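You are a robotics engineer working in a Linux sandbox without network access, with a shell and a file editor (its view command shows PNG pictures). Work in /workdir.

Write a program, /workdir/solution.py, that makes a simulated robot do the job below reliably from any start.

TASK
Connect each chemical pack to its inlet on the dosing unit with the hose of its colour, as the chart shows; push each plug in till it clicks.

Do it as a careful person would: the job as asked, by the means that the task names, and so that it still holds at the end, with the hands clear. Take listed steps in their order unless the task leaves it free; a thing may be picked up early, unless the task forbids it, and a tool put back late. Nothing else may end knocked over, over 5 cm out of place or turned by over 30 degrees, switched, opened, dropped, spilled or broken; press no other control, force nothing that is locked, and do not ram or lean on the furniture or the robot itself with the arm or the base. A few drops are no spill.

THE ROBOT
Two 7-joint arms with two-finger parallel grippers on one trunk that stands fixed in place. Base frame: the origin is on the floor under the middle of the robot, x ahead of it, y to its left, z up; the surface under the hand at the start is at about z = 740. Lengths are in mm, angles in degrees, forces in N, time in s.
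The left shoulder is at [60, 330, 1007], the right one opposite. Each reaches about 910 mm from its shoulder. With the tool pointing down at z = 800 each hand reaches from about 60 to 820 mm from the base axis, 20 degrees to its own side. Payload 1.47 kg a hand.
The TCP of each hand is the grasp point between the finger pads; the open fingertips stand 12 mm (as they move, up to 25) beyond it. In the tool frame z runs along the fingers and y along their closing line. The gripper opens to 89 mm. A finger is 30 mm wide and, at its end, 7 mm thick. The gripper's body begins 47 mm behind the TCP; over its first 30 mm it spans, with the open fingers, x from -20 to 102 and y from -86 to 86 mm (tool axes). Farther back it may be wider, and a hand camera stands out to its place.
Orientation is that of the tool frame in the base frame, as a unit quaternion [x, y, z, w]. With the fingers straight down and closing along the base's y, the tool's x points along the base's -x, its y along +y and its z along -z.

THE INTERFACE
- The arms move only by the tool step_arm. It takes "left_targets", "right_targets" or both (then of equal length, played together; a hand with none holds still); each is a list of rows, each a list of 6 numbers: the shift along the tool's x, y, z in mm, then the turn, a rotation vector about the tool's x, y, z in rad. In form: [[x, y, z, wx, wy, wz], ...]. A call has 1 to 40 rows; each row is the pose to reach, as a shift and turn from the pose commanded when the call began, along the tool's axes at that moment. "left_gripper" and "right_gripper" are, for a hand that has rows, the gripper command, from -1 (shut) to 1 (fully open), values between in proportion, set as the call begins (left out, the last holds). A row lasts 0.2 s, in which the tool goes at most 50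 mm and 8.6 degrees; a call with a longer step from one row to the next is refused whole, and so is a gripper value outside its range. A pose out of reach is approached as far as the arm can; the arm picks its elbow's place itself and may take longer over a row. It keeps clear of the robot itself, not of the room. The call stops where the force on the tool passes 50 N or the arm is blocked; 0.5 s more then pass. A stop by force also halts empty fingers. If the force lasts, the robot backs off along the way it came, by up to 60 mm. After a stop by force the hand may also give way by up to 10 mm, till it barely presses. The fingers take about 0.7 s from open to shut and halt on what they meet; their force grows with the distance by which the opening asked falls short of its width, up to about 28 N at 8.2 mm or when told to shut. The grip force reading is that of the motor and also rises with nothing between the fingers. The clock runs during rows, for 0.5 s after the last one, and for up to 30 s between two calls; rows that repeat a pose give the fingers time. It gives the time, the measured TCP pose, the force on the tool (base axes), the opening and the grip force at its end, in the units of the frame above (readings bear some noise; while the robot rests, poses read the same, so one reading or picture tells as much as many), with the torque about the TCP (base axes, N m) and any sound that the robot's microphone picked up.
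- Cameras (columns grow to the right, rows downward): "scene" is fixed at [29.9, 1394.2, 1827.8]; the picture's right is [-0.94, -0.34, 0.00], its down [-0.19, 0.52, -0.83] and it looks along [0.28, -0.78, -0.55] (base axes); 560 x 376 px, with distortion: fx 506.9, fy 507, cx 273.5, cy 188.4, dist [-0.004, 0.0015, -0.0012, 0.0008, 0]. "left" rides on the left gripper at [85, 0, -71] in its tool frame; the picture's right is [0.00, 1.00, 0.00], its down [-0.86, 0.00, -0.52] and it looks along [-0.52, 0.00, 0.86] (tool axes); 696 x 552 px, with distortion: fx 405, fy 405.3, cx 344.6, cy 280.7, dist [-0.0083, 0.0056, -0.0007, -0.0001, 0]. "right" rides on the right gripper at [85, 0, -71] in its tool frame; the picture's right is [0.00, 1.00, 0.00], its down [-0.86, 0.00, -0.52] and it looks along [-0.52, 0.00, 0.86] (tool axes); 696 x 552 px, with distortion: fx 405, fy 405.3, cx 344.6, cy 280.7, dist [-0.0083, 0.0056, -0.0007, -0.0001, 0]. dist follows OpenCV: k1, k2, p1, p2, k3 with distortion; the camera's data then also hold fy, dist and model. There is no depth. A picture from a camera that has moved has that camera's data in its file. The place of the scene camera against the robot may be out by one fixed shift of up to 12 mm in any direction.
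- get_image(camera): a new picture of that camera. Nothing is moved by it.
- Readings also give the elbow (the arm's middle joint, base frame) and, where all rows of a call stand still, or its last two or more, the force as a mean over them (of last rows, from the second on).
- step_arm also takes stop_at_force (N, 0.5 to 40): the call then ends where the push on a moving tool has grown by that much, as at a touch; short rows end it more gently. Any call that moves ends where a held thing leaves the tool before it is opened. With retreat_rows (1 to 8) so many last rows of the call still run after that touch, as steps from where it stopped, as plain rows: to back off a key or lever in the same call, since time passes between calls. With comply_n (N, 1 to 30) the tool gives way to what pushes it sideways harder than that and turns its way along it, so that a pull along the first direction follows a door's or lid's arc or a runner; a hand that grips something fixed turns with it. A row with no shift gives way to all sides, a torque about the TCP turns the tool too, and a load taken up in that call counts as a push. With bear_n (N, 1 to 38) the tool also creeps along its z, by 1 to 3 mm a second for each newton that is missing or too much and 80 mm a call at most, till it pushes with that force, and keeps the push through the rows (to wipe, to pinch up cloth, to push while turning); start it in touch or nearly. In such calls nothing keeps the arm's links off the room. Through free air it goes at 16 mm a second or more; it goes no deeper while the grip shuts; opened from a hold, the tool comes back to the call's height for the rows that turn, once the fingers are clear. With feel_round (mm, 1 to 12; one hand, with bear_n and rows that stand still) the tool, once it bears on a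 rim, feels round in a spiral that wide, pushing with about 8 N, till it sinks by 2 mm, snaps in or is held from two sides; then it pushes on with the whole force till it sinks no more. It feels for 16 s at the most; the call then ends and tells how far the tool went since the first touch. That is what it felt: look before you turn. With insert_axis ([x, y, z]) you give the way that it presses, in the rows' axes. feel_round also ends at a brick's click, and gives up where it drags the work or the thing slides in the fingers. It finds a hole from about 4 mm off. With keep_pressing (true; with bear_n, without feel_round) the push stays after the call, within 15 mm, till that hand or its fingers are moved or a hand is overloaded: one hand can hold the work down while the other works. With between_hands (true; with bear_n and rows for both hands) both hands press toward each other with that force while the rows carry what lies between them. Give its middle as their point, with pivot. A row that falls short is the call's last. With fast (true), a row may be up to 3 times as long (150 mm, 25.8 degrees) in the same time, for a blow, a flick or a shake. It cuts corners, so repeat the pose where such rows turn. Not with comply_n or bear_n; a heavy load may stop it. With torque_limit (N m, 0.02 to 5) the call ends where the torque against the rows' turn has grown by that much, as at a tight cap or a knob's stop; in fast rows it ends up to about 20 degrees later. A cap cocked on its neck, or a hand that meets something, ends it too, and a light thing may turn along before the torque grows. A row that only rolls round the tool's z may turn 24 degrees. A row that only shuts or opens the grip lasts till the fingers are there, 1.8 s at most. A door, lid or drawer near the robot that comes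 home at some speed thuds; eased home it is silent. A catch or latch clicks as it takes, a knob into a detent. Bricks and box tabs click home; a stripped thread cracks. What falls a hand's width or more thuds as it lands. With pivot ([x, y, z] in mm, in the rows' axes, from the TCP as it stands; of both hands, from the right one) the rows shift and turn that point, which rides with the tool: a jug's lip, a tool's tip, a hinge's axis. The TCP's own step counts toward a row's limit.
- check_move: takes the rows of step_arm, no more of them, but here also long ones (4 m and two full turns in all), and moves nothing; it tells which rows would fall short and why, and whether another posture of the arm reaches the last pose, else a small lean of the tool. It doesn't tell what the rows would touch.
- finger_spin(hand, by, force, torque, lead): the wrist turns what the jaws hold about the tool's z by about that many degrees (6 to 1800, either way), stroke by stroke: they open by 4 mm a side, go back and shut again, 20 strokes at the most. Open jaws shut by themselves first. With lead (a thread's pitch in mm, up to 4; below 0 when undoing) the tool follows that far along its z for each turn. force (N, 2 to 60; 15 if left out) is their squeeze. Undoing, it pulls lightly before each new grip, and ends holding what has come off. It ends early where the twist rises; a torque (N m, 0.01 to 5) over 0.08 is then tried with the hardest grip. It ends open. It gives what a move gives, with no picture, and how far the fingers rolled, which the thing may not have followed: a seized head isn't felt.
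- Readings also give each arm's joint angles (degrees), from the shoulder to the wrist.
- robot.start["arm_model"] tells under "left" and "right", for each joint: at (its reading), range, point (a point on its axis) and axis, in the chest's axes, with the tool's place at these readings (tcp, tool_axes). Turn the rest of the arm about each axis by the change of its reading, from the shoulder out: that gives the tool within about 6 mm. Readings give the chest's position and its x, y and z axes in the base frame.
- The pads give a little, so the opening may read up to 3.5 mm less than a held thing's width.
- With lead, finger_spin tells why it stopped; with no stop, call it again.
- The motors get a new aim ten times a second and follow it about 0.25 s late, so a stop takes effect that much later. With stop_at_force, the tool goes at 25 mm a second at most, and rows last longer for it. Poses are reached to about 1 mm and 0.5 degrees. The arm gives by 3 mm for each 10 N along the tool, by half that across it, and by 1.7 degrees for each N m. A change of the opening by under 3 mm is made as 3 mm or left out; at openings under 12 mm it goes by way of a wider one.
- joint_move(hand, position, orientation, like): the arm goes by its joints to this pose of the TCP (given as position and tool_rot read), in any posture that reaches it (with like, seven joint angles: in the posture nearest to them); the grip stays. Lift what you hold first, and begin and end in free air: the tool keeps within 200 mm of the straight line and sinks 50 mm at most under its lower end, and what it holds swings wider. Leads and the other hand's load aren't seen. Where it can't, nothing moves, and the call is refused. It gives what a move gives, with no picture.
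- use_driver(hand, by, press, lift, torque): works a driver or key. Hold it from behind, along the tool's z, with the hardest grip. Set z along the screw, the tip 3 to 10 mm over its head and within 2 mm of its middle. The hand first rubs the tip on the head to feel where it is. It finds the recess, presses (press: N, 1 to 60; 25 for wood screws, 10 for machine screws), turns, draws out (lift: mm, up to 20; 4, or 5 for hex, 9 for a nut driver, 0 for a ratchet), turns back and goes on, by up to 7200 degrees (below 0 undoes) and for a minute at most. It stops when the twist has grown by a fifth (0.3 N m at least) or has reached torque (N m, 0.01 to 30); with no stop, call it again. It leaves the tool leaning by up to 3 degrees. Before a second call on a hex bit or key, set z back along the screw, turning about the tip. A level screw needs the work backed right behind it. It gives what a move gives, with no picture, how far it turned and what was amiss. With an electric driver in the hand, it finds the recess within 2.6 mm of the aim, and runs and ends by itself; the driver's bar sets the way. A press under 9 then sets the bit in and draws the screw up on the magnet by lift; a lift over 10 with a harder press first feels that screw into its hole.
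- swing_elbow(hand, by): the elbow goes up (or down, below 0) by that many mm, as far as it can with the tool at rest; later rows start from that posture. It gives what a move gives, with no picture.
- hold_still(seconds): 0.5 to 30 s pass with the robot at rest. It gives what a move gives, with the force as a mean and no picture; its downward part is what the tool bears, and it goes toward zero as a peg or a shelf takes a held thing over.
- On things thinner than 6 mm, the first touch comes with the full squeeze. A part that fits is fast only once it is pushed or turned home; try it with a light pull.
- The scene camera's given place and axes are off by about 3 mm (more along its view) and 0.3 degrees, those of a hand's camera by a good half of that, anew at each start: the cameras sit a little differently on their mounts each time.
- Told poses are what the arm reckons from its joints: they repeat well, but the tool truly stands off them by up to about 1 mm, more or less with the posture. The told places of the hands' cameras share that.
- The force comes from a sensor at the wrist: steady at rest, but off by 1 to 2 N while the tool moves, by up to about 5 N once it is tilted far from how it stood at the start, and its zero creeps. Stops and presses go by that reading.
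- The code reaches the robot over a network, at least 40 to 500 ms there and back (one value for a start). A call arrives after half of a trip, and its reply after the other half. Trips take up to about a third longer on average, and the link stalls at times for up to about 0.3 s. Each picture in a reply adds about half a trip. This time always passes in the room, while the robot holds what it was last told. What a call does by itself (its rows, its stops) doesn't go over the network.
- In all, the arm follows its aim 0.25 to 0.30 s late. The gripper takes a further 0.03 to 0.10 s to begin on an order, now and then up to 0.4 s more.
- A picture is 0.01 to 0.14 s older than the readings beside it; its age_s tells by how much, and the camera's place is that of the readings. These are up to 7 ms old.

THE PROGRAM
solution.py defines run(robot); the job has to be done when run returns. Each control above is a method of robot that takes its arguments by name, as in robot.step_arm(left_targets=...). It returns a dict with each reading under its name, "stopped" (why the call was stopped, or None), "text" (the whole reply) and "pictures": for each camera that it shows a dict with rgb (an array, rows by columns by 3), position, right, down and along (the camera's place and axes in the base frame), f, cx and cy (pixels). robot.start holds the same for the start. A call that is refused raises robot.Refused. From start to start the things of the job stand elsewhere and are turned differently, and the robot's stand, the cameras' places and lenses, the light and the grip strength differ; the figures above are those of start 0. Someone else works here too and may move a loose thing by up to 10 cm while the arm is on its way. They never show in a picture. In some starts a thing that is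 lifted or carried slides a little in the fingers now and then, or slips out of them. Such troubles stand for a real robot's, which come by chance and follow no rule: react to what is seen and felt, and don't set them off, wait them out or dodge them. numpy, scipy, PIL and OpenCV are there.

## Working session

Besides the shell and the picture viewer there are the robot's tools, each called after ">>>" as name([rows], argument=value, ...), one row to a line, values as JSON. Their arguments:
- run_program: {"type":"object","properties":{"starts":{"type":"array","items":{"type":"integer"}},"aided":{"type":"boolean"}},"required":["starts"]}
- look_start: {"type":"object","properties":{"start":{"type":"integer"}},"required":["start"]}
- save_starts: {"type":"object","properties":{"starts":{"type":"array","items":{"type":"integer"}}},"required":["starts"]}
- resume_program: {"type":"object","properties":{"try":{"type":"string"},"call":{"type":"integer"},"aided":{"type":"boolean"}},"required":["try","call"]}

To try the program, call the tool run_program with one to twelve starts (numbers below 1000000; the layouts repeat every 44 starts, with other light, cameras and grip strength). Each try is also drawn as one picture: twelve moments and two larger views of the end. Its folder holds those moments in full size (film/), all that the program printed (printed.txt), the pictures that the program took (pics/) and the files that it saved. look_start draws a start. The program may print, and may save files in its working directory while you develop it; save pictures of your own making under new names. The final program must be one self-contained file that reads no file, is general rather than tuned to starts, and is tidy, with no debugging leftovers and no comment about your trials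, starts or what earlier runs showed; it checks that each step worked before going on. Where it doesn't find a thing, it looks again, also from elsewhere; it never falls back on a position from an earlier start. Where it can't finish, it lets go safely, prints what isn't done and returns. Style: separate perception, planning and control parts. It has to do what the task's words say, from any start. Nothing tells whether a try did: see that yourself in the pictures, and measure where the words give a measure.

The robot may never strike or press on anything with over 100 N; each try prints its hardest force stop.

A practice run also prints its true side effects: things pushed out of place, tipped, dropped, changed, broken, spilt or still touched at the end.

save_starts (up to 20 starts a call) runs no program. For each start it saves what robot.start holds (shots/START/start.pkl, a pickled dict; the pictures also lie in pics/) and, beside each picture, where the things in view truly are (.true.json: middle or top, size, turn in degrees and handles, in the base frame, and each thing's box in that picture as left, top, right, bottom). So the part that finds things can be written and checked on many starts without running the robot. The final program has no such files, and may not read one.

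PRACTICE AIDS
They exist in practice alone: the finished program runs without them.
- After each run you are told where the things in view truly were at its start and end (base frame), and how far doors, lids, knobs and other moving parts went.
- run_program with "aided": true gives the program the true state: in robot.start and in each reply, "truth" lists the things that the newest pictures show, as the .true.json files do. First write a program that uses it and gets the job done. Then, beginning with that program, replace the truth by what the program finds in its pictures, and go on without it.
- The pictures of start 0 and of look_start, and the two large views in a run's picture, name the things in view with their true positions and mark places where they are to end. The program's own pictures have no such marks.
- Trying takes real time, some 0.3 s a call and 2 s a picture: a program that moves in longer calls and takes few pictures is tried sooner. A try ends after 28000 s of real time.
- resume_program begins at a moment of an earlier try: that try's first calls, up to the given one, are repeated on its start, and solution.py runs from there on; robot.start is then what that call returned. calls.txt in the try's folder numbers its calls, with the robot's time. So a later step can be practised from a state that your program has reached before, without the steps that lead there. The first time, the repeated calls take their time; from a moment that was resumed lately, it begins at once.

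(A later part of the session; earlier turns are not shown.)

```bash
        for _ in range(3):
            distance, angle = self.pose(hand).gap(goal)
            if distance < 0.3 and angle < 0.5:
                return
            self.travel({hand: [goal]})

    def nudge(self, hand, by, **options):
        """Shift the aim of a hand that may be pressing on something."""
        return self.play({hand: [self.pose(hand).shifted(by)] * 2}, **options)

    def grip(self, hand, opening):
        """Set the fingers and return the opening that they come to."""
        self.play({hand: [self.pose(hand)] * 3}, {hand: opening})
        return self.opening(hand)

    def repose(self, hand, goal, like):
        """Go to a pose by the joints, into the posture nearest to the given one."""
        self.call("joint_move", hand=hand, position=[float(v) for v in goal.p], like=[float(v) for v in like],
                  orientation=[float(v) for v in Rotation.from_matrix(goal.R).as_quat()])

    def descend(self, hand, goal):
        """Go to a pose among things, gently at the end; return how far short of it a touch stopped the hand."""
        start = self.pose(hand)
        near = goal.towards(start, min(6.0 / max(start.gap(goal)[0], 1e-6), 1.0))
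        if self.play({hand: [near]}, step=5.0, stop_at_force=4.0):
            if self.play({hand: [goal]}, step=1.2, stop_at_force=3.0):
                return 0.0 if self.pose(hand).gap(goal)[0] < 1.0 else self.pose(hand).gap(goal)[0]
        return self.pose(hand).gap(goal)[0]

    def feel_in(self, hand, axis):
        """Feel round with the tip of a held plug till it sinks into the hole."""
        self.play({hand: [self.pose(hand)] * 2}, bear_n=9.0, feel_round=5.0,
                  insert_axis=[float(v) for v in axis @ self.pose(hand).R])

    def press_home(self, hand, axis, free):
        """Push along an axis in small steps, giving way sideways, till it clicks; then take the load off.

        free is the force reading out of touch. Returns whether the click was heard.
        """
        clicks = self.clicks
        for _ in range(16):
            load = self.force(hand) - free
            push = -load @ axis
            if self.clicks > clicks or push > 32.0:
                break
            sideways = np.clip(0.12 * (load + push * axis), -0.8, 0.8)
            if not self.nudge(hand, 2.2 * axis + sideways + (0.4 * UP if push > 4.0 else 0.0)):
                break
        self.unload(hand, free)
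        return self.clicks > clicks

    def unload(self, hand, free):
        for _ in range(4):
            load = self.force(hand) - free
            if np.linalg.norm(load) < 3.5:
                return
            self.nudge(hand, 0.25 * load)
E
cat > src/e_job.py <<'E'


# ======================================================================================
# The job
# ======================================================================================

MOST_STEPS = 45


def other_hand(hand):
    return "right" if hand == "left" else "left"


class Job:
    def __init__(self, robot):
        self.arms = Arms(robot)
        self.station = None
        self.postures = {hand: self.arms.joints(hand) for hand in HANDS}
        self.setbacks = []          # (kind of grasp, place) of the steps that went wrong

    # ----------------------------------------------------------------------- moving about

    def move(self, goals, openings=None, **options):
        """Take hands through the air to their goals."""
        widths = {hand: round(max(self.arms.opening(hand), (openings or {}).get(hand, 0.0))) for hand in goals}
        paths = {hand: route(hand, self.arms.pose(hand), goal, self.station, widths[hand]) for hand, goal in goals.items()}
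        self.arms.travel(paths, openings, **options)

    def take_turn(self, hand, goal, opening=None):
        """Bring one hand to a pose, with the other out of its way."""
        idle = other_hand(hand)
        if self.arms.pose(idle).gap(parking(idle))[0] > 20.0:
            self.move({idle: parking(idle)})
        self.move({hand: goal}, None if opening is None else {hand: opening})

    def rise(self, hand):
        """Go up over everything on the table, and unwind the arm if it has crept into an odd posture."""
        tool = self.arms.pose(hand)
        if tool.p[2] < 1000.0:
            high = Pose(np.r_[tool.p[:2], 1030.0], tool.R)
            path = route(hand, tool, self.station.backed_off(high, FULL_OPENING, 30.0) if self.station else high, self.station, 30)
            self.arms.play({hand: path})

    def unwind(self, hand):
        self.rise(hand)
        home = Pose(np.array([350.0, 230.0 * HANDS[hand], 1120.0]), tool_axes(0.0, 0.0))
        self.arms.repose(hand, home, self.postures[hand])

    # ----------------------------------------------------------------------- the survey

    def find_packs(self):
        """Find the packs' sockets, and on the way how each hand's camera sits."""
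        pictures = {hand: [self.arms.now["pictures"][hand]] for hand in HANDS}
        tools = {hand: self.arms.pose(hand) for hand in HANDS}
        views = [(330, 150, 1000, 24), (340, 290, 980, 24), (300, 220, 1060, 15), (330, 370, 1000, 28), (380, 130, 1040, 12)]
        for count, (x, y, z, tilt) in enumerate(views, 1):
            self.move({hand: Pose(np.array([x, side * y, z], float), tool_axes(side * max(y - 250, 0) / 4, tilt))
                       for hand, side in HANDS.items()}, dict.fromkeys(HANDS, FULL_OPENING))
            for hand in HANDS:
                pictures[hand].append(self.arms.picture(hand))
            if count < 2:
                continue
            for hand in HANDS:
                self.arms.camera_errors[hand] = camera_error([Shot(p) for p in pictures[hand]], tools[hand])
            packs = locate_packs([Shot(p, self.arms.camera_errors[hand]) for hand in HANDS for p in pictures[hand][1:]])
            if len(packs) == len(COLOURS) and (all(self.arms.camera_errors.values()) or count == len(views)):
                return packs
        raise Trouble("the packs were not all found")

    def survey(self):
        """Find all sockets, and from the chart the inlet of each colour."""
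        packs = self.find_packs()
        frame = station_frame(packs.values())
        self.station = Station(frame, [Socket(colour, "pack", Pose(p, frame.R)) for colour, p in packs.items()])
        out = np.abs(frame.local(list(packs.values()))[:, 1]).mean()
        shots = []
        for side_step in (30.0, -80.0):
            self.move({hand: self.station.pose(110.0, side * (out + side_step), 105.0, 30.0, side * 10.0) for hand, side in HANDS.items()})
            shots += [self.arms.look(hand) for hand in HANDS]
        for colour, point in packs.items():
            near = [shot for shot in shots if abs(frame.local(shot.camera.p)[1] - frame.local(point)[1]) < 200.0]
            found = locate_socket(near, Pose(point, frame.R), PACK_DISC_R)
            packs[colour] = point if found is None else found
        frame = station_frame(packs.values())
        self.station = Station(frame, [Socket(colour, "pack", Pose(p, frame.R)) for colour, p in packs.items()])
        self.rise("right")
        shots = []
        for attempt, (back, side, height) in enumerate(((115.0, 50.0, 100.0), (150.0, 30.0, 115.0), (90.0, 70.0, 95.0))):
            for sign in (1.0, -1.0):
                self.take_turn("left", self.station.pose(back, sign * side, height, 32.0))
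                shots.append(self.arms.look("left"))
            self.rise("left")
            self.take_turn("left", self.station.pose(120.0 - 20.0 * attempt, 15.0 * attempt, 380.0 - 15.0 * attempt, 52.0))
            chart = chart_numbers(self.arms.look("left"), frame)
            inlets = [Pose(p, frame.R) for p in locate_inlets(shots, frame, packs)]
            match = read_chart(chart, [inlet_number(shots, inlet) for inlet in inlets])
            if match:
                self.station.sockets += [Socket(colour, "inlet", inlets[index]) for colour, index in match.items()]
                return
        raise Trouble("the chart could not be matched to the inlets")

    # ----------------------------------------------------------------------- finding the next step

    def loose(self, plugs, shot):
        """Those of the plugs found in a picture that are not in a socket."""
        seats = [s for s in self.station.sockets if s.state != "empty"]
        return [plug for plug in plugs if self.station.free_sockets(plug.colour) and all(
            s.colour != plug.colour or np.linalg.norm(shot.project(s.seat.p) - shot.project(plug.pose.p)) * shot.pixel_size(s.seat.p) > 16.0
            for s in seats)]

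    def table_span(self, middle, half_depth=None, half_width=400.0):
        x, y, _ = self.station.frame.local(middle)
        xs = np.arange(-TABLE_DEPTH - 130.0, 0.0) if half_depth is None else np.arange(x - half_depth, min(x + half_depth, 0.0))
        return self.station.frame, xs, np.arange(y - half_width, y + half_width)

    def look_over(self, again=0):
        """See the whole table from above; each time that it is asked again, from elsewhere."""
        back, side = ((130.0, 230.0), (170.0, 300.0), (100.0, 160.0))[again % 3]
        for hand in HANDS:
            self.rise(hand)
        goals = {hand: self.station.pose(back, sign * side, 330.0, -15.0, sign * 8.0) for hand, sign in HANDS.items()}
        for hand in HANDS:
            if np.abs(self.arms.joints(hand) - self.postures[hand])[[0, 2]].max() > 45.0:
                self.unwind(hand)
        self.move(goals, dict.fromkeys(HANDS, FULL_OPENING))
        shots = [self.arms.look(hand) for hand in HANDS]
        plugs = distinct([plug for shot in shots for plug in self.loose(find_plugs(shot, *self.table_span(shot.camera.p)), shot)])
        kept = []
        for plug in plugs:
            if sum(k.colour == plug.colour for k in kept) < len(self.station.free_sockets(plug.colour)):
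                kept.append(plug)
        return Scene(kept, shots)

    def penalty(self, grasp):
        """What speaks against a grasp because the like of it went wrong there before."""
        return sum((14.0 if kind == grasp.kind else 4.0 * (grasp.kind != "drag"))
                   for kind, place in self.setbacks if np.linalg.norm((place - grasp.tool.p)[:2]) < 25.0)

    def best(self, grasps):
        return min(grasps, key=lambda grasp: grasp.cost + self.penalty(grasp), default=None)

    def choose(self, scene):
        """The next step, as its grasp, the colour, and the plug or the place of the hose's end; or None."""
        steps = []
        for colour in COLOURS:
            plugs = [plug for plug in scene.plugs if plug.colour == colour]
            hard = []
            for plug in plugs:
                socket, back = socket_for(self.station, scene, plug), -self.station.frame.local(plug.pose.p)[0]
                grasp = self.best(plug_grasps(self.station, scene, plug, socket)) if back < TABLE_DEPTH else None
                cost = grasp.cost + self.penalty(grasp) if grasp else np.inf
                hemmed_in = self.station.clearance(plugging_tool(plug.pose), 24) < 2.0
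                if grasp:
                    order = back / 150.0 - 25.0 * hemmed_in + 3.0 * (socket.kind == "pack" and len(plugs) == 2)
                    steps.append((cost + order, grasp, colour, plug))
                if cost > 25.0:
                    hard.append((plug.pose.p, -25.0 * hemmed_in))
            unseen = len(plugs) < len(self.station.free_sockets(colour))
            if hard or unseen:
                stretches = [s for shot in scene.shots for s in hose_stretches(shot, *self.table_span(shot.camera.p, half_width=260.0), colour)]
                if unseen and stretches:
                    hard.append((self.hidden_end(colour, plugs, stretches), 15.0))
                for target, order in hard:
                    grasp = self.best(hose_grasps(self.station, scene, stretches, colour, target))
                    if grasp:
                        steps.append((grasp.cost + self.penalty(grasp) + order, grasp, colour, target))
        return min(steps, key=lambda step: step[0])[1:] if steps else None

    def hidden_end(self, colour, plugs, stretches):
        """Where a hose is last seen, going away from its known end."""
        known = [plug.pose.p for plug in plugs] + [s.pose.p for s in self.station.sockets if s.colour == colour and s.state != "empty"]
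        points = np.array([s.p for s in stretches])
        points = np.vstack([known[:1] or points[:1], points])
        apart = np.linalg.norm(points[:, None] - points, axis=-1)
        along = shortest_path(minimum_spanning_tree(apart + 1e-3), directed=False, indices=0)
        return points[np.argmax(along)]

    # ----------------------------------------------------------------------- taking hold

    def inspect(self, scene, plug, grasp):
        """Look at a plug from close by, in two views; return it as it is now, and the grasp that suits it."""
        hand, socket = grasp.hand, socket_for(self.station, scene, plug)
        for _ in range(3):
            over = Pose(plug.pose.p + 125.0 * UP, tool_axes(tool_angles(grasp.tool.R)[0], -12.0))
            over = self.station.backed_off(over.slid([-25.0, 0.0, 0.0]).shifted(-30.0 * self.station.frame.R[:, 0]), 30, 15.0)
            self.take_turn(hand, over, grasp.opening)
            top = self.arms.look(hand)
            seen = self.loose(find_plugs(top, *self.table_span(plug.pose.p, 140.0, 140.0)), top)
            found = min((p for p in seen if p.colour == plug.colour), key=lambda p: p.pose.gap(plug.pose)[0], default=None)
            if found is None:
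                raise Trouble(f"the {plug.colour} plug is no longer in sight")
            distance, angle = found.pose.gap(plug.pose)
            if distance > 25.0 or angle > 40.0:
                raise Moved()
            plug, scene = found, Scene(seen, [top])
            grasp = self.best(g for g in plug_grasps(self.station, scene, plug, socket) if g.hand == hand) or grasp
            self.move({hand: grasp.hover})
            scene.shots.append(self.arms.look(hand))
            fitted = fit_plug(scene.shots, plug.colour, plug.pose, ON_THE_TABLE)
            if fitted.quality < 0.5:
                continue
            plug.pose = fitted.pose
            final = self.best(g for g in plug_grasps(self.station, scene, plug, socket) if g.hand == hand)
            if final is None or final.cost > 35.0:
                raise Trouble(f"the {plug.colour} plug is hemmed in")
            return plug, final
        raise Trouble(f"the {plug.colour} plug was not made out")

    def take(self, grasp, width):
        """Come down round a thing of this width and shut the fingers on it."""
        hand = grasp.hand
        self.move({hand: grasp.hover}, {hand: grasp.opening})
        self.arms.settle(hand, grasp.hover)
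        short = self.arms.descend(hand, grasp.tool)
        if short > 2.5:
            raise Trouble("the fingers came down on something")
        if short > 0.0:
            self.arms.nudge(hand, 0.5 * UP)
        opening = self.arms.grip(hand, 0.0)
        if not width - 3.0 < opening < width + 1.2:
            raise Trouble(f"the fingers shut to {opening:.1f} mm, not on {width:.0f}")

    def check_hold(self, hand, width):
        if not width - 3.5 < self.arms.opening(hand) < width + 2.0:
            raise Trouble("the hold was lost")

    def let_go(self, hand, opening):
        self.arms.grip(hand, opening)
        self.arms.play({hand: [self.arms.pose(hand).slid([0.0, 0.0, -HOVER])]}, step=12.0)

    def lay_down(self, hand):
        """Set whatever a hand holds on the table, well off the station, and draw back."""
        tool = self.arms.pose(hand)
        if self.arms.opening(hand) < 23.0 and tool.p[2] < 1000.0:
            if self.arms.opening(hand) > 2.0 and lowest_point(tool, 18) > 12.0:
                tool = self.station.backed_off(tool, 30, 20.0)
                back = -self.station.frame.local(tool.p)[0]
                tool = tool.shifted(-max(130.0 - back, 0.0) * self.station.frame.R[:, 0])
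                self.arms.play({hand: [tool]}, step=5.0, stop_at_force=12.0)
                tool = self.arms.pose(hand)
                self.arms.descend(hand, tool.shifted((3.0 - lowest_point(tool, 18)) * UP))
            self.arms.grip(hand, 28.0)
        if tool.p[2] < TABLE + 100.0:
            self.arms.play({hand: [self.arms.pose(hand).slid([0.0, 0.0, -HOVER])]}, step=12.0)

    # ----------------------------------------------------------------------- the steps

    def shift_plug(self, scene, plug, grasp, socket):
        """Move a plug to where it can be taken for plugging."""
        hand = grasp.hand
        place = free_place(self.station, scene, plug, socket, hand)
        if place is None:
            raise Trouble(f"there is no room to lay the {plug.colour} plug down")
        self.take(grasp, 2 * BARREL_R)
        held = level(plug.pose).inverse() @ self.arms.pose(hand)
        turned = axis_frame(0.0, 0.0, -tool_angles(held.R)[2] * np.sign(-held.R[0, 0]))
        down = place @ Pose(np.zeros(3), turned) @ held
        down = down.shifted(max(0.8 - lowest_point(down, 24), 0.8) * UP)
        up = self.arms.pose(hand).slid([0.0, 0.0, -28.0])
        self.arms.travel({hand: [up] + route(hand, up, down.shifted(28.0 * UP), self.station, 24)}, step=5.0, stop_at_force=10.0)
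        self.check_hold(hand, 2 * BARREL_R)
        self.arms.descend(hand, down)
        self.let_go(hand, 28.0)

    def drag_hose(self, colour, grasp, target):
        """Draw a plug that cannot be taken where it is along by its hose."""
        hand = grasp.hand
        middle = np.r_[grasp.tool.apply([0.0, 0.0, FINGER_END])[:2], TABLE + HOSE_R]
        over = Pose(middle + 110.0 * UP, tool_axes(tool_angles(grasp.tool.R)[0], -12.0)).slid([-25.0, 0.0, 0.0])
        self.take_turn(hand, self.station.backed_off(over, 30, 15.0), grasp.opening)
        top = self.arms.look(hand)
        span = self.table_span(middle, 60.0, 60.0)
        scene = Scene(self.loose(find_plugs(top, *span), top), [top])
        stretches = [s for s in hose_stretches(top, *span, colour) if np.linalg.norm(s.p - middle) < 35.0]
        grasp = self.best(g for g in hose_grasps(self.station, scene, stretches, colour, target) if g.hand == hand)
        if grasp is None:
            raise Trouble(f"the {colour} hose cannot be pinched there")
        self.take(grasp, 2 * HOSE_R)
        up = self.arms.pose(hand).shifted(22.0 * UP)
        there = self.station.backed_off(up.shifted(drag_shift(self.station, up.p, target)), 30, 10.0)
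        self.arms.play({hand: [up, there]}, step=5.0, stop_at_force=6.0)
        self.arms.descend(hand, self.arms.pose(hand).shifted(-14.0 * UP))
        self.let_go(hand, 22.0)

    def sight(self, hand, held, socket):
        """From in front of a socket, see how the plug sits in the fingers and where the hole is."""
        for back, drop in ((60.0, 6.0), (80.0, 12.0), (45.0, 8.0)):
            view = socket.pose.slid([-back, 0.0, -drop] - TIP) @ held.inverse()
            self.move({hand: view}, step=10.0)
            self.check_hold(hand, 2 * BARREL_R)
            shot, tool = self.arms.look(hand), self.arms.pose(hand)
            plug = fit_plug([shot], socket.colour, tool @ held, IN_THE_FINGERS)
            hole = find_socket(shot, socket.pose, socket.radius, 9.0)
            if plug.quality > 0.55 and hole is not None:
                socket.pose = Pose(hole, socket.pose.R)
                return self.squared(tool.inverse() @ plug.pose)
        raise Trouble(f"the {socket.colour} plug and its {socket.kind} were not made out together")

    @staticmethod
    def squared(held):
        """A plug's pose in the tool frame, as the flat pads have to hold it."""
        along = unit(held.R[:, 0] * [1, 0, 1])
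        return Pose(held.p * [1, 0, 1], np.column_stack([along, [0, 1, 0], np.cross(along, [0, 1, 0])]))

    def connect(self, plug, grasp, socket):
        """Take a plug, carry it to its socket and push it in."""
        hand = grasp.hand
        self.take(grasp, 2 * BARREL_R)
        tool = self.arms.pose(hand)
        held = self.squared(tool.inverse() @ plug.pose)
        up = tool.shifted((TABLE + CARRY_HEIGHT - plug.pose.p[2]) * UP)
        front = socket.pose.slid([-75.0, 0.0, TABLE + CARRY_HEIGHT - socket.pose.p[2]] - TIP) @ held.inverse()
        self.arms.travel({hand: [up] + route(hand, up, front, self.station, 18)}, step=20.0, stop_at_force=12.0)
        for attempt in range(3):
            held = self.sight(hand, held, socket)
            if self.insert(hand, held, socket, feel=attempt > 0):
                return
        raise Trouble(f"the {socket.colour} plug did not go into its {socket.kind}")

    def insert(self, hand, held, socket, feel):
        """Put a held plug into a socket and press it home; False if it found no way in."""
        axis = socket.pose.R[:, 0]
        seated = socket.seat @ held.inverse()
        if self.station.clearance(seated, 18) < -1.0 or (seated.inverse() @ plugging_tool(socket.seat)).p[2] < -8.0:
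            raise Trouble(f"the {socket.colour} plug has slid in the fingers")
        mouth = seated.shifted(-(SPIGOT + 3.0) * axis)
        self.arms.travel({hand: [mouth.shifted(-12.0 * axis), mouth]}, step=8.0)
        self.arms.settle(hand, mouth)
        self.check_hold(hand, 2 * BARREL_R)
        free, clicks = self.arms.force(hand), self.arms.clicks

        def depth():
            return socket.pose.local((self.arms.pose(hand) @ held).apply(TIP))[0]

        self.arms.play({hand: [mouth.shifted(13.0 * axis)]}, step=1.5, stop_at_force=6.0)
        if depth() < 5.5 and feel:
            self.arms.feel_in(hand, axis)
        if depth() < 5.5:
            self.arms.travel({hand: [self.arms.pose(hand).shifted(-20.0 * axis)]}, step=5.0)
            return False
        self.arms.press_home(hand, axis, free)
        socket.state = "clicked" if self.arms.clicks > clicks else "entered"
        self.let_go(hand, 28.0)
        return True

    def check_socket(self, socket):
        """Look whether a socket holds its plug; return the hand that looked, and the plug or None."""
        hand = min(HANDS, key=lambda h: strain(h, plugging_tool(socket.seat)))
        for side in (0.0, 25.0):
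            view = self.station.backed_off(plugging_tool(socket.seat).shifted([0.0, side, 70.0]), 28, 15.0)
            self.take_turn(hand, view, 28.0)
            shot = self.arms.look(hand)
            plug = max((fit_plug([shot], socket.colour, socket.seat.slid([-out, 0.0, 0.0]), IN_THE_SOCKET) for out in (0.0, 5.0)),
                       key=lambda p: p.quality)
            if plug.quality > 0.4:
                return hand, plug
        return hand, None

    def press_again(self, socket):
        """Take a fresh hold of a plug that is in its socket but has not clicked, and push."""
        hand, plug = self.check_socket(socket)
        socket.state = "empty"
        if plug is None:
            return
        try:
            self.take(Grasp("plug", hand, plugging_tool(plug.pose.slid([-1.5, 0.0, 0.0])), 26.0, 0.0), 2 * BARREL_R)
            clicked = self.arms.press_home(hand, socket.pose.R[:, 0], self.arms.force(hand))
        finally:
            self.let_go(hand, 28.0)
            socket.state = "entered"
        if clicked or socket.seat.local(plug.pose.p)[0] > -1.2:
            socket.state = "clicked"

    def check_all(self):
        """Look along the station and note every plug that is not home."""
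        for hand, side in HANDS.items():
            own = [s for s in self.station.sockets if side * self.station.frame.local(s.pose.p)[1] > 0]
            for kind in ("pack", "inlet"):
                group = [s for s in own if s.kind == kind and s.state == "clicked"]
                if not group:
                    continue
                middle = np.mean([self.station.frame.local(s.pose.p)[1] for s in group])
                self.take_turn(hand, self.station.pose(75.0, middle, 165.0, 8.0, side * 8.0), FULL_OPENING)
                shot = self.arms.look(hand)
                for socket in group:
                    plug = fit_plug([shot], socket.colour, socket.seat, IN_THE_SOCKET)
                    if plug.quality < 0.4 or socket.seat.local(plug.pose.p)[0] < -3.0:
                        socket.state = "entered"
            self.rise(hand)

    def next_step(self, again):
        """Do one step towards the end; False if none was found."""
        for socket in self.station.sockets:
            if socket.state == "entered" and self.penalty(Grasp("press", "", socket.pose, 0.0, 0.0)) < 40.0:
                self.setbacks.append(("press", socket.pose.p))
                self.press_again(socket)
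                return True
        scene = self.look_over(again)
        step = self.choose(scene)
        if step is None:
            return False
        grasp, colour, target = step
        try:
            if grasp.kind == "drag":
                self.setbacks.append((grasp.kind, grasp.tool.p))
                self.drag_hose(colour, grasp, target)
                return True
            socket = socket_for(self.station, scene, target)
            plug, grasp = self.inspect(scene, target, grasp)
            if grasp.kind == "plug":
                self.connect(plug, grasp, socket)
            else:
                self.setbacks.append((grasp.kind, grasp.tool.p))
                self.shift_plug(scene, plug, grasp, socket)
        except Moved:
            pass
        except Trouble:
            self.setbacks.append((grasp.kind, grasp.tool.p))
            raise
        return True

    def make_safe(self):
        for hand in HANDS:
            with suppress(Trouble):
                if self.station:
                    self.lay_down(hand)
            with suppress(Trouble):
                self.rise(hand)

    def done(self):
        return self.station is not None and sum(s.state == "clicked" for s in self.station.sockets) == 2 * len(COLOURS)

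    def work(self):
        self.survey()
        idle = 0
        for _ in range(MOST_STEPS):
            try:
                if self.done():
                    self.check_all()
                    if self.done():
                        return
                idle = 0 if self.next_step(idle) else idle + 1
                if idle > 3:
                    return
            except Trouble as trouble:
                print("Trying anew:", trouble)
                self.make_safe()
                if "fell short" in str(trouble):
                    for hand in HANDS:
                        with suppress(Trouble):
                            self.unwind(hand)


def run(robot):
    job = Job(robot)
    try:
        job.work()
    except Trouble as trouble:
        print("Stopped:", trouble)
    job.make_safe()
    if job.done():
        print("All four hoses are connected; all eight plugs clicked.")
    elif job.station is None or len(job.station.sockets) < 2 * len(COLOURS):
        print("Not done: no hose is connected.")
    else:
        print("Not done:", ", ".join(f"the {s.colour} hose at its {s.kind}" for s in job.station.sockets if s.state != "clicked"))
E
python3 - <<'E'
s=open('/workdir/src/a_common.py').read()
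s=s.replace('''import itertools
from dataclasses import dataclass, field
from functools import cached_property
''','''import itertools
from contextlib import suppress
from dataclasses import dataclass
from functools import cached_property, lru_cache
''')
s=s.replace('''from scipy.spatial.transform''','''from scipy.sparse.csgraph import minimum_spanning_tree, shortest_path
from scipy.spatial.transform''')
s=s.replace('''def unit(v):''','''class Moved(Exception):
    """A plug is not where it was seen; the step is to be planned anew."""


def unit(v):''')
open('/workdir/src/a_common.py','w').write(s)
E
cat > dev/debug.py <<'E'


# ---- development hooks (not in the final program)
import pickle as _pk, time as _time, traceback as _tb, builtins as _bi
_LOG = open("log.txt", "w"); _T0 = _time.time(); _STATE = {"n": 0, "pic": 0}
def _fmt(v):
    if isinstance(v, Pose): return "P(%s|%s)" % (" ".join("%.1f" % x for x in v.p), " ".join("%.1f" % x for x in (tool_angles(v.R) if v.R[2, 2] < 0 else Rotation.from_matrix(v.R).as_euler("ZYX", degrees=True))))
    if isinstance(v, Plug): return "Plug(%s %s q%.2f)" % (v.colour, _fmt(v.pose), v.quality)
    if isinstance(v, Grasp): return "Grasp(%s %s %s c%.1f)" % (v.kind, v.hand, _fmt(v.tool), v.cost)
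    if isinstance(v, Socket): return "%s-%s@%s" % (v.colour, v.kind, _fmt(v.pose.p))
    if isinstance(v, Scene): return "Scene(%s)" % " ".join("%s:%.0f,%.0f/%.0f" % (p.colour[0], p.pose.p[0], p.pose.p[1], heading(p.pose.R[:, 0])) for p in v.plugs)
    if isinstance(v, np.ndarray): return "[" + " ".join("%.1f" % x for x in v.ravel()[:8]) + "]"
    if isinstance(v, float): return "%.2f" % v
    if isinstance(v, (list, tuple)): return "(" + ", ".join(_fmt(x) for x in v[:9]) + ")"
    if isinstance(v, dict): return "{" + ", ".join("%s:%s" % (k, _fmt(x)) for k, x in v.items()) + "}"
    if isinstance(v, (Job, Arms, Shot, Station)): return ""
    return str(v)
def _log(*a):
    _LOG.write("#%d %s\n" % (_STATE["n"], " ".join(_fmt(x) for x in a))); _LOG.flush()
def _wrap(owner, name, args=True, result=True):
    f = owner[name] if isinstance(owner, dict) else getattr(owner, name)
    def g(*a, **k):
        if args: _log(">", name, [x for x in a if not isinstance(x, (Job, Arms, Scene, Shot, Station))])
        r = f(*a, **k)
        if result: _log("<", name, r)
        return r
    if isinstance(owner, dict): owner[name] = g
    else: setattr(owner, name, g)
for _n in ("look_over", "choose", "inspect", "sight", "check_socket", "find_packs"): _wrap(Job, _n, args=False)
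for _n in ("connect", "shift_plug", "drag_hose", "press_again", "check_all", "unwind"): _wrap(Job, _n, result=False)
for _n in ("insert",): _wrap(Job, _n)
for _n in ("descend", "press_home"): _wrap(Arms, _n, args=False)
for _n in ("free_place", "read_chart", "camera_error"): _wrap(globals(), _n, args=False)
_fit = fit_plug
def fit_plug(shots, colour, guess, spread, **k):
    r = _fit(shots, colour, guess, spread, **k)
    if spread is not ROUGHLY_FLAT:
        d = guess.inverse() @ r.pose
        _log("fit", {ON_THE_TABLE: "table", IN_THE_FINGERS: "hand", IN_THE_SOCKET: "socket"}.get(spread), [s.tag for s in shots], r, "delta", d)
    return r
_fs = find_socket
def find_socket(shot, face, radius, search):
    r = _fs(shot, face, radius, search)
    if search > 8: _log("hole", shot.tag, None if r is None else r - face.p)
    return r
_init = Shot.__init__
def _shot_init(self, picture, error=None):
    _init(self, picture, error); self.tag = picture.get("tag", -1)
Shot.__init__ = _shot_init
_tinit = Trouble.__init__
def _trouble(self, *a):
    _tinit(self, *a); _log("TROUBLE", *a)
Trouble.__init__ = _trouble
_call = Arms.call
def _traced(self, control, **a):
    r = _call(self, control, **a); _STATE["n"] += 1
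    if control == "get_image":
        p = r["pictures"][a["camera"]]; p["tag"] = _STATE["n"]
        if not globals().get("REPLAY"): cv2.imwrite("p%03d.png" % _STATE["n"], p["rgb"][..., ::-1])
    else:
        for h in HANDS:
            if h + "_targets" in a or a.get("hand") == h:
                _log("   .", h[0], len(a.get(h + "_targets", [])), self.pose(h), "F", self.force(h), "o%.1f" % self.opening(h), "J", " ".join("%.0f" % j for j in self.joints(h)), "t%.0f/%.0f" % (r["t"], _time.time() - _T0), r["stopped"] or "", r.get("heard") or "")
    if not globals().get("REPLAY"):
        with open("replies.pkl", "ab") as f:
            _pk.dump((control, a, {k: ({c: {q: w for q, w in p.items() if q != "rgb"} for c, p in v.items()} if k == "pictures" else v) for k, v in r.items()}), f)
    return r
Arms.call = _traced
_run = run
def run(robot):
    if not globals().get("REPLAY"): _pk.dump(robot.start, open("start.pkl", "wb"))
    try: _run(robot)
    except Exception:
        _log(_tb.format_exc()); print(_tb.format_exc()[-700:])
    _log("END"); print("calls", _STATE["n"], "real %.0f s" % (_time.time() - _T0))
E
cat > build.sh <<'E'
#!/bin/bash
# build.sh [final]
cd /workdir; if [ "$1" = final ]; then cat src/*.py > solution.py; else cat src/*.py dev/debug.py > solution.py; fi
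python3 -m py_compile solution.py && wc -l solution.py
E
chmod +x build.sh; ./build.sh; python3 -m pyflakes solution.py 2>&1 | head; sed -i 's/find_disc/find_socket/' /tmp/t7.py; python3 /tmp/t7.py; python3 /tmp/t3.py | grep -v "'lw'" | cut -c1-150 | head -16
```

```text
1534 solution.py
python3.13: No module named pyflakes
[-1.19652612  0.1914032   4.80357245]
[0] 0.8823529411764706 (array([-1.88, -0.33, -0.45]), array([ 0.1, -0.6,  0.4]))
[1] 0.8870967741935484 (array([-0.12, -0.22, -1.42]), array([-0.5, -0.5,  0.5]))
[0, 1] 0.8769230769230769 (array([-1.3 , -0.27, -0.98]), array([ 0.4, -0.5,  0.4]))
2 0.77 (array([ 0.11,  0.49, -0.01]), array([-0.2, -0.8, -0.7])) [380.1 365.5 748.3]
3 0.8 (array([-0.12,  0.57, -0.06]), array([-0.3, -0.7, -0.6])) [380.2 365.6 808.6]
4 0.58 (array([-0.73,  0.18, -1.09]), array([-0.2, -1.8,  0.4])) [482.4 325.4 790.2]
5 0.65 (array([-0.22, -0.32, -0.  ]), array([-0.1, -0.2,  0.9])) [503.2 325.8 790.8]
6 0.48 (array([-0.04,  0.02,  1.06]), array([-0.1, -1.1,  0.2])) [520.4 325.  791. ]
7 0.28 (array([-0.4 , -0.44, -0.86]), array([ 0. , -3.2,  1.1])) [521.4 325.  791. ]
[509.5        324.91452355 790.67988616]
0.5151515151515151 [491.21091167 324.01562073 789.99826827]
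   {'r': (-0.5, 203.8, 0.7), 'y': (7.1, 315.5, -2.2), 'g': (-2.0, -205.2, 1.5), 'b': (1.6, -315.3, -0.1)}
   l [(0.9, -91.8, -0.2), (-0.3, -31.3, 0.4), (0.3, 28.5, 0.2), (0.9, 88.5, 0.1)]
   r [(-0.1, -90.0, -0.5), (-0.5, -30.1, -0.5), (-0.9, 29.8, -0.6), (2.2, 91.3, -2.4)]
   {'red': np.int64(1), 'yellow': np.int64(2), 'green': np.int64(3), 'blue': np.int64(0)} [True, True, True, True] ['red', 'yellow', 'green', 'blue'] 
[[0.42 0.98 0.73 0.42]
 [0.27 0.74 0.98 0.51]
 [0.16 0.42 0.57 0.96]
 [0.98 0.41 0.28 0.24]]
   {'r': (-0.1, 204.5, -0.6), 'y': (-1.7, 314.1, -0.0), 'g': (-0.2, -205.0, 0.2), 'b': (-0.6, -314.7, 0.4)}
   l [(-9.4, -85.5, 4.9), (-2.2, -29.6, 0.7), (-2.0, 29.9, 0.4), (-1.9, 89.4, 0.2)]
   r [(0.2, -90.0, -0.5), (-0.1, -30.1, -0.4), (-0.1, 29.8, -0.4), (-0.8, 89.4, -0.0)]
   {'red': np.int64(1), 'yellow': np.int64(2), 'green': np.int64(3), 'blue': np.int64(0)} [True, True, True, True] ['red', 'yellow', 'green', 'blue'] 
   {'r': (-0.6, 204.5, 1.5), 'y': (-1.5, 313.8, 1.8), 'g': (0.3, -205.1, -0.0), 'b': (-2.6, -314.5, 0.9)}
   l [(-1.2, -89.7, 1.5), (0.5, -30.7, 0.3), (0.4, 29.4, 0.3), (0.4, 89.5, 0.1)]
   r [(-0.5, -90.1, -0.9), (-0.5, -30.2, -0.9), (-0.5, 29.7, -0.9), (-0.6, 89.7, -0.9)]
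   {'red': np.int64(1), 'yellow': np.int64(2), 'green': np.int64(3), 'blue': np.int64(0)} [True, True, True, True] ['red', 'yellow', 'green', 'blue'] 
```

>>> run_program(starts=[9,6])

```text
start 9: the program ran to its end; ended at 1638 s after 823 calls; force stops 0; side effects: none; picture: runs/009_start9/film.png
truly, at the start (base frame, mm): red hose middle [469.0, -44.0, 744.0]; red hose plug middle [494.0, 248.0, 749.0], turned 90.0 degrees; red hose plug middle [445.0, -336.0, 749.0], turned 17.0 degrees; blue hose middle [348.0, 194.0, 744.0]; blue hose plug middle [369.0, 486.0, 749.0], turned 166.0 degrees; blue hose plug middle [328.0, -98.0, 749.0], turned 12.0 degrees; green hose middle [512.0, 135.0, 744.0]; green hose plug middle [509.0, 428.0, 749.0], turned 171.0 degrees; green hose plug middle [517.0, -158.0, 749.0], turned 12.0 degrees; yellow hose middle [380.0, 61.0, 744.0]; yellow hose plug middle [421.0, 351.0, 749.0], turned 162.0 degrees; yellow hose plug middle [339.0, -229.0, 749.0], turned 26.0 degrees; sanitiser pack middle [635.0, -145.0, 825.0], turned -90.0 degrees
truly, at the end (base frame, mm): red hose middle [409.0, 141.0, 763.0]; red hose plug middle [549.0, 264.0, 790.0], turned -88.0 degrees; red hose plug middle [549.0, 30.0, 790.0], turned -102.0 degrees; blue hose middle [316.0, 74.0, 707.0]; blue hose plug middle [549.0, -29.0, 790.0], turned 3.0 degrees; blue hose plug middle [190.0, 147.0, 492.0], turned 141.0 degrees; green hose middle [421.0, 19.0, 768.0]; green hose plug middle [549.0, 150.0, 790.0], turned -74.0 degrees; yellow hose middle [308.0, 79.0, 693.0]; yellow hose plug middle [192.0, 67.0, 456.0], turned 1.0 degrees; yellow hose plug middle [549.0, 90.0, 790.0], turned 130.0 degrees; descaler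 pack middle [635.0, 375.0, 825.0], turned -90.0 degrees; detergent pack middle [636.0, 264.0, 825.0], turned -90.0 degrees; sanitiser pack middle [636.0, -146.0, 825.0], turned -89.0 degrees
Trying anew: the blue hose cannot be pinched there
Trying anew: the yellow hose cannot be pinched there
Trying anew: the blue hose cannot be pinched there
Trying anew: the yellow hose cannot be pinched there
Trying anew: the yellow hose cannot be pinched there
Trying anew: the yellow hose cannot be pinched there
Trying anew: the yellow hose cannot be pinched there
Trying anew: the blue hose cannot be pinched there
Trying anew: the yellow hose cannot be pinched there
Trying anew: the yellow hose cannot be pinched there
Trying anew: the blue hose cannot be pinched there
Trying anew: the yellow hose cannot be pinched there
Trying anew: the yellow hose cannot be pinched there
Trying anew: the yellow hose cannot be pinched there
Trying anew: the yellow hose cannot be pinched there
Trying anew: the blue hose cannot be pinched there
Trying anew: the yellow hose cannot be pinched there
Trying anew: the yellow hose cannot be pinched there
Trying anew: the yellow hose cannot be pinched there
Trying anew: the yellow hose cannot be pinched there
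Trying anew: the yellow hose cannot be pinched there
Trying anew: the yellow hose cannot be pinched there
Trying anew: the yellow hose cannot be pinched there
Trying anew: the yellow hose cannot be pinched there
Trying anew: the yellow hose cannot be pinched there
Trying anew: the yellow hose cannot be pinched there
Trying anew: the yellow hose cannot be pinched there
Trying anew: the yellow hose cannot be pinched there
Trying anew: the yellow hose cannot be pinched there
Trying anew: the yellow hose cannot be pinched there
Trying anew: the yellow hose cannot be pinched there
Trying anew: the yellow hose cannot be pinched there
Not done: the yellow hose at its pack, the blue hose at its pack
calls 823 real 1958 s

start 6: the program ran to its end; ended at 2321 s after 1137 calls; force stops 0; side effects: none; picture: runs/009_start6/film.png
truly, at the start (base frame, mm): red hose middle [355.0, -43.0, 744.0]; red hose plug middle [329.0, 249.0, 749.0], turned 132.0 degrees; red hose plug middle [380.0, -335.0, 749.0], turned 26.0 degrees; blue hose middle [283.0, 58.0, 744.0]; blue hose plug middle [298.0, 351.0, 749.0], turned 168.0 degrees; blue hose plug middle [270.0, -235.0, 749.0], turned 13.0 degrees; green hose middle [443.0, 3.0, 746.0]; green hose plug middle [449.0, 293.0, 749.0], turned 8.0 degrees; green hose plug middle [395.0, -286.0, 749.0], turned 172.0 degrees; yellow hose middle [443.0, 94.0, 744.0]; yellow hose plug middle [403.0, 384.0, 749.0], turned 81.0 degrees; yellow hose plug middle [488.0, -195.0, 749.0], turned 161.0 degrees; detergent pack middle [585.0, 265.0, 825.0], turned -90.0 degrees; descaler pack middle [585.0, 375.0, 825.0], turned -90.0 degrees; sanitiser pack middle [585.0, -145.0, 825.0], turned -90.0 degrees
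truly, at the end (base frame, mm): red hose middle [356.0, 146.0, 765.0]; blue hose middle [282.0, 84.0, 715.0]; blue hose plug middle [492.0, -29.0, 789.0], turned -71.0 degrees; blue hose plug middle [144.0, 83.0, 518.0], turned 171.0 degrees; green hose middle [362.0, 6.0, 763.0]; green hose plug middle [500.0, -145.0, 790.0], turned -89.0 degrees; yellow hose middle [365.0, 218.0, 762.0]; yellow hose plug middle [500.0, 375.0, 790.0], turned 6.0 degrees; sanitiser pack middle [586.0, -145.0, 825.0], turned -90.0 degrees; detergent pack middle [586.0, 265.0, 825.0], turned -90.0 degrees; rinse aid pack middle [585.0, -255.0, 825.0], turned -90.0 degrees; descaler pack middle [586.0, 375.0, 825.0], turned -90.0 degrees
Trying anew: the red plug has slid in the fingers
Trying anew: the fingers came down on something
Trying anew: the fingers came down on something
Trying anew: the fingers came down on something
Not done: the blue hose at its pack, the blue hose at its inlet
calls 1137 real 2944 s
```

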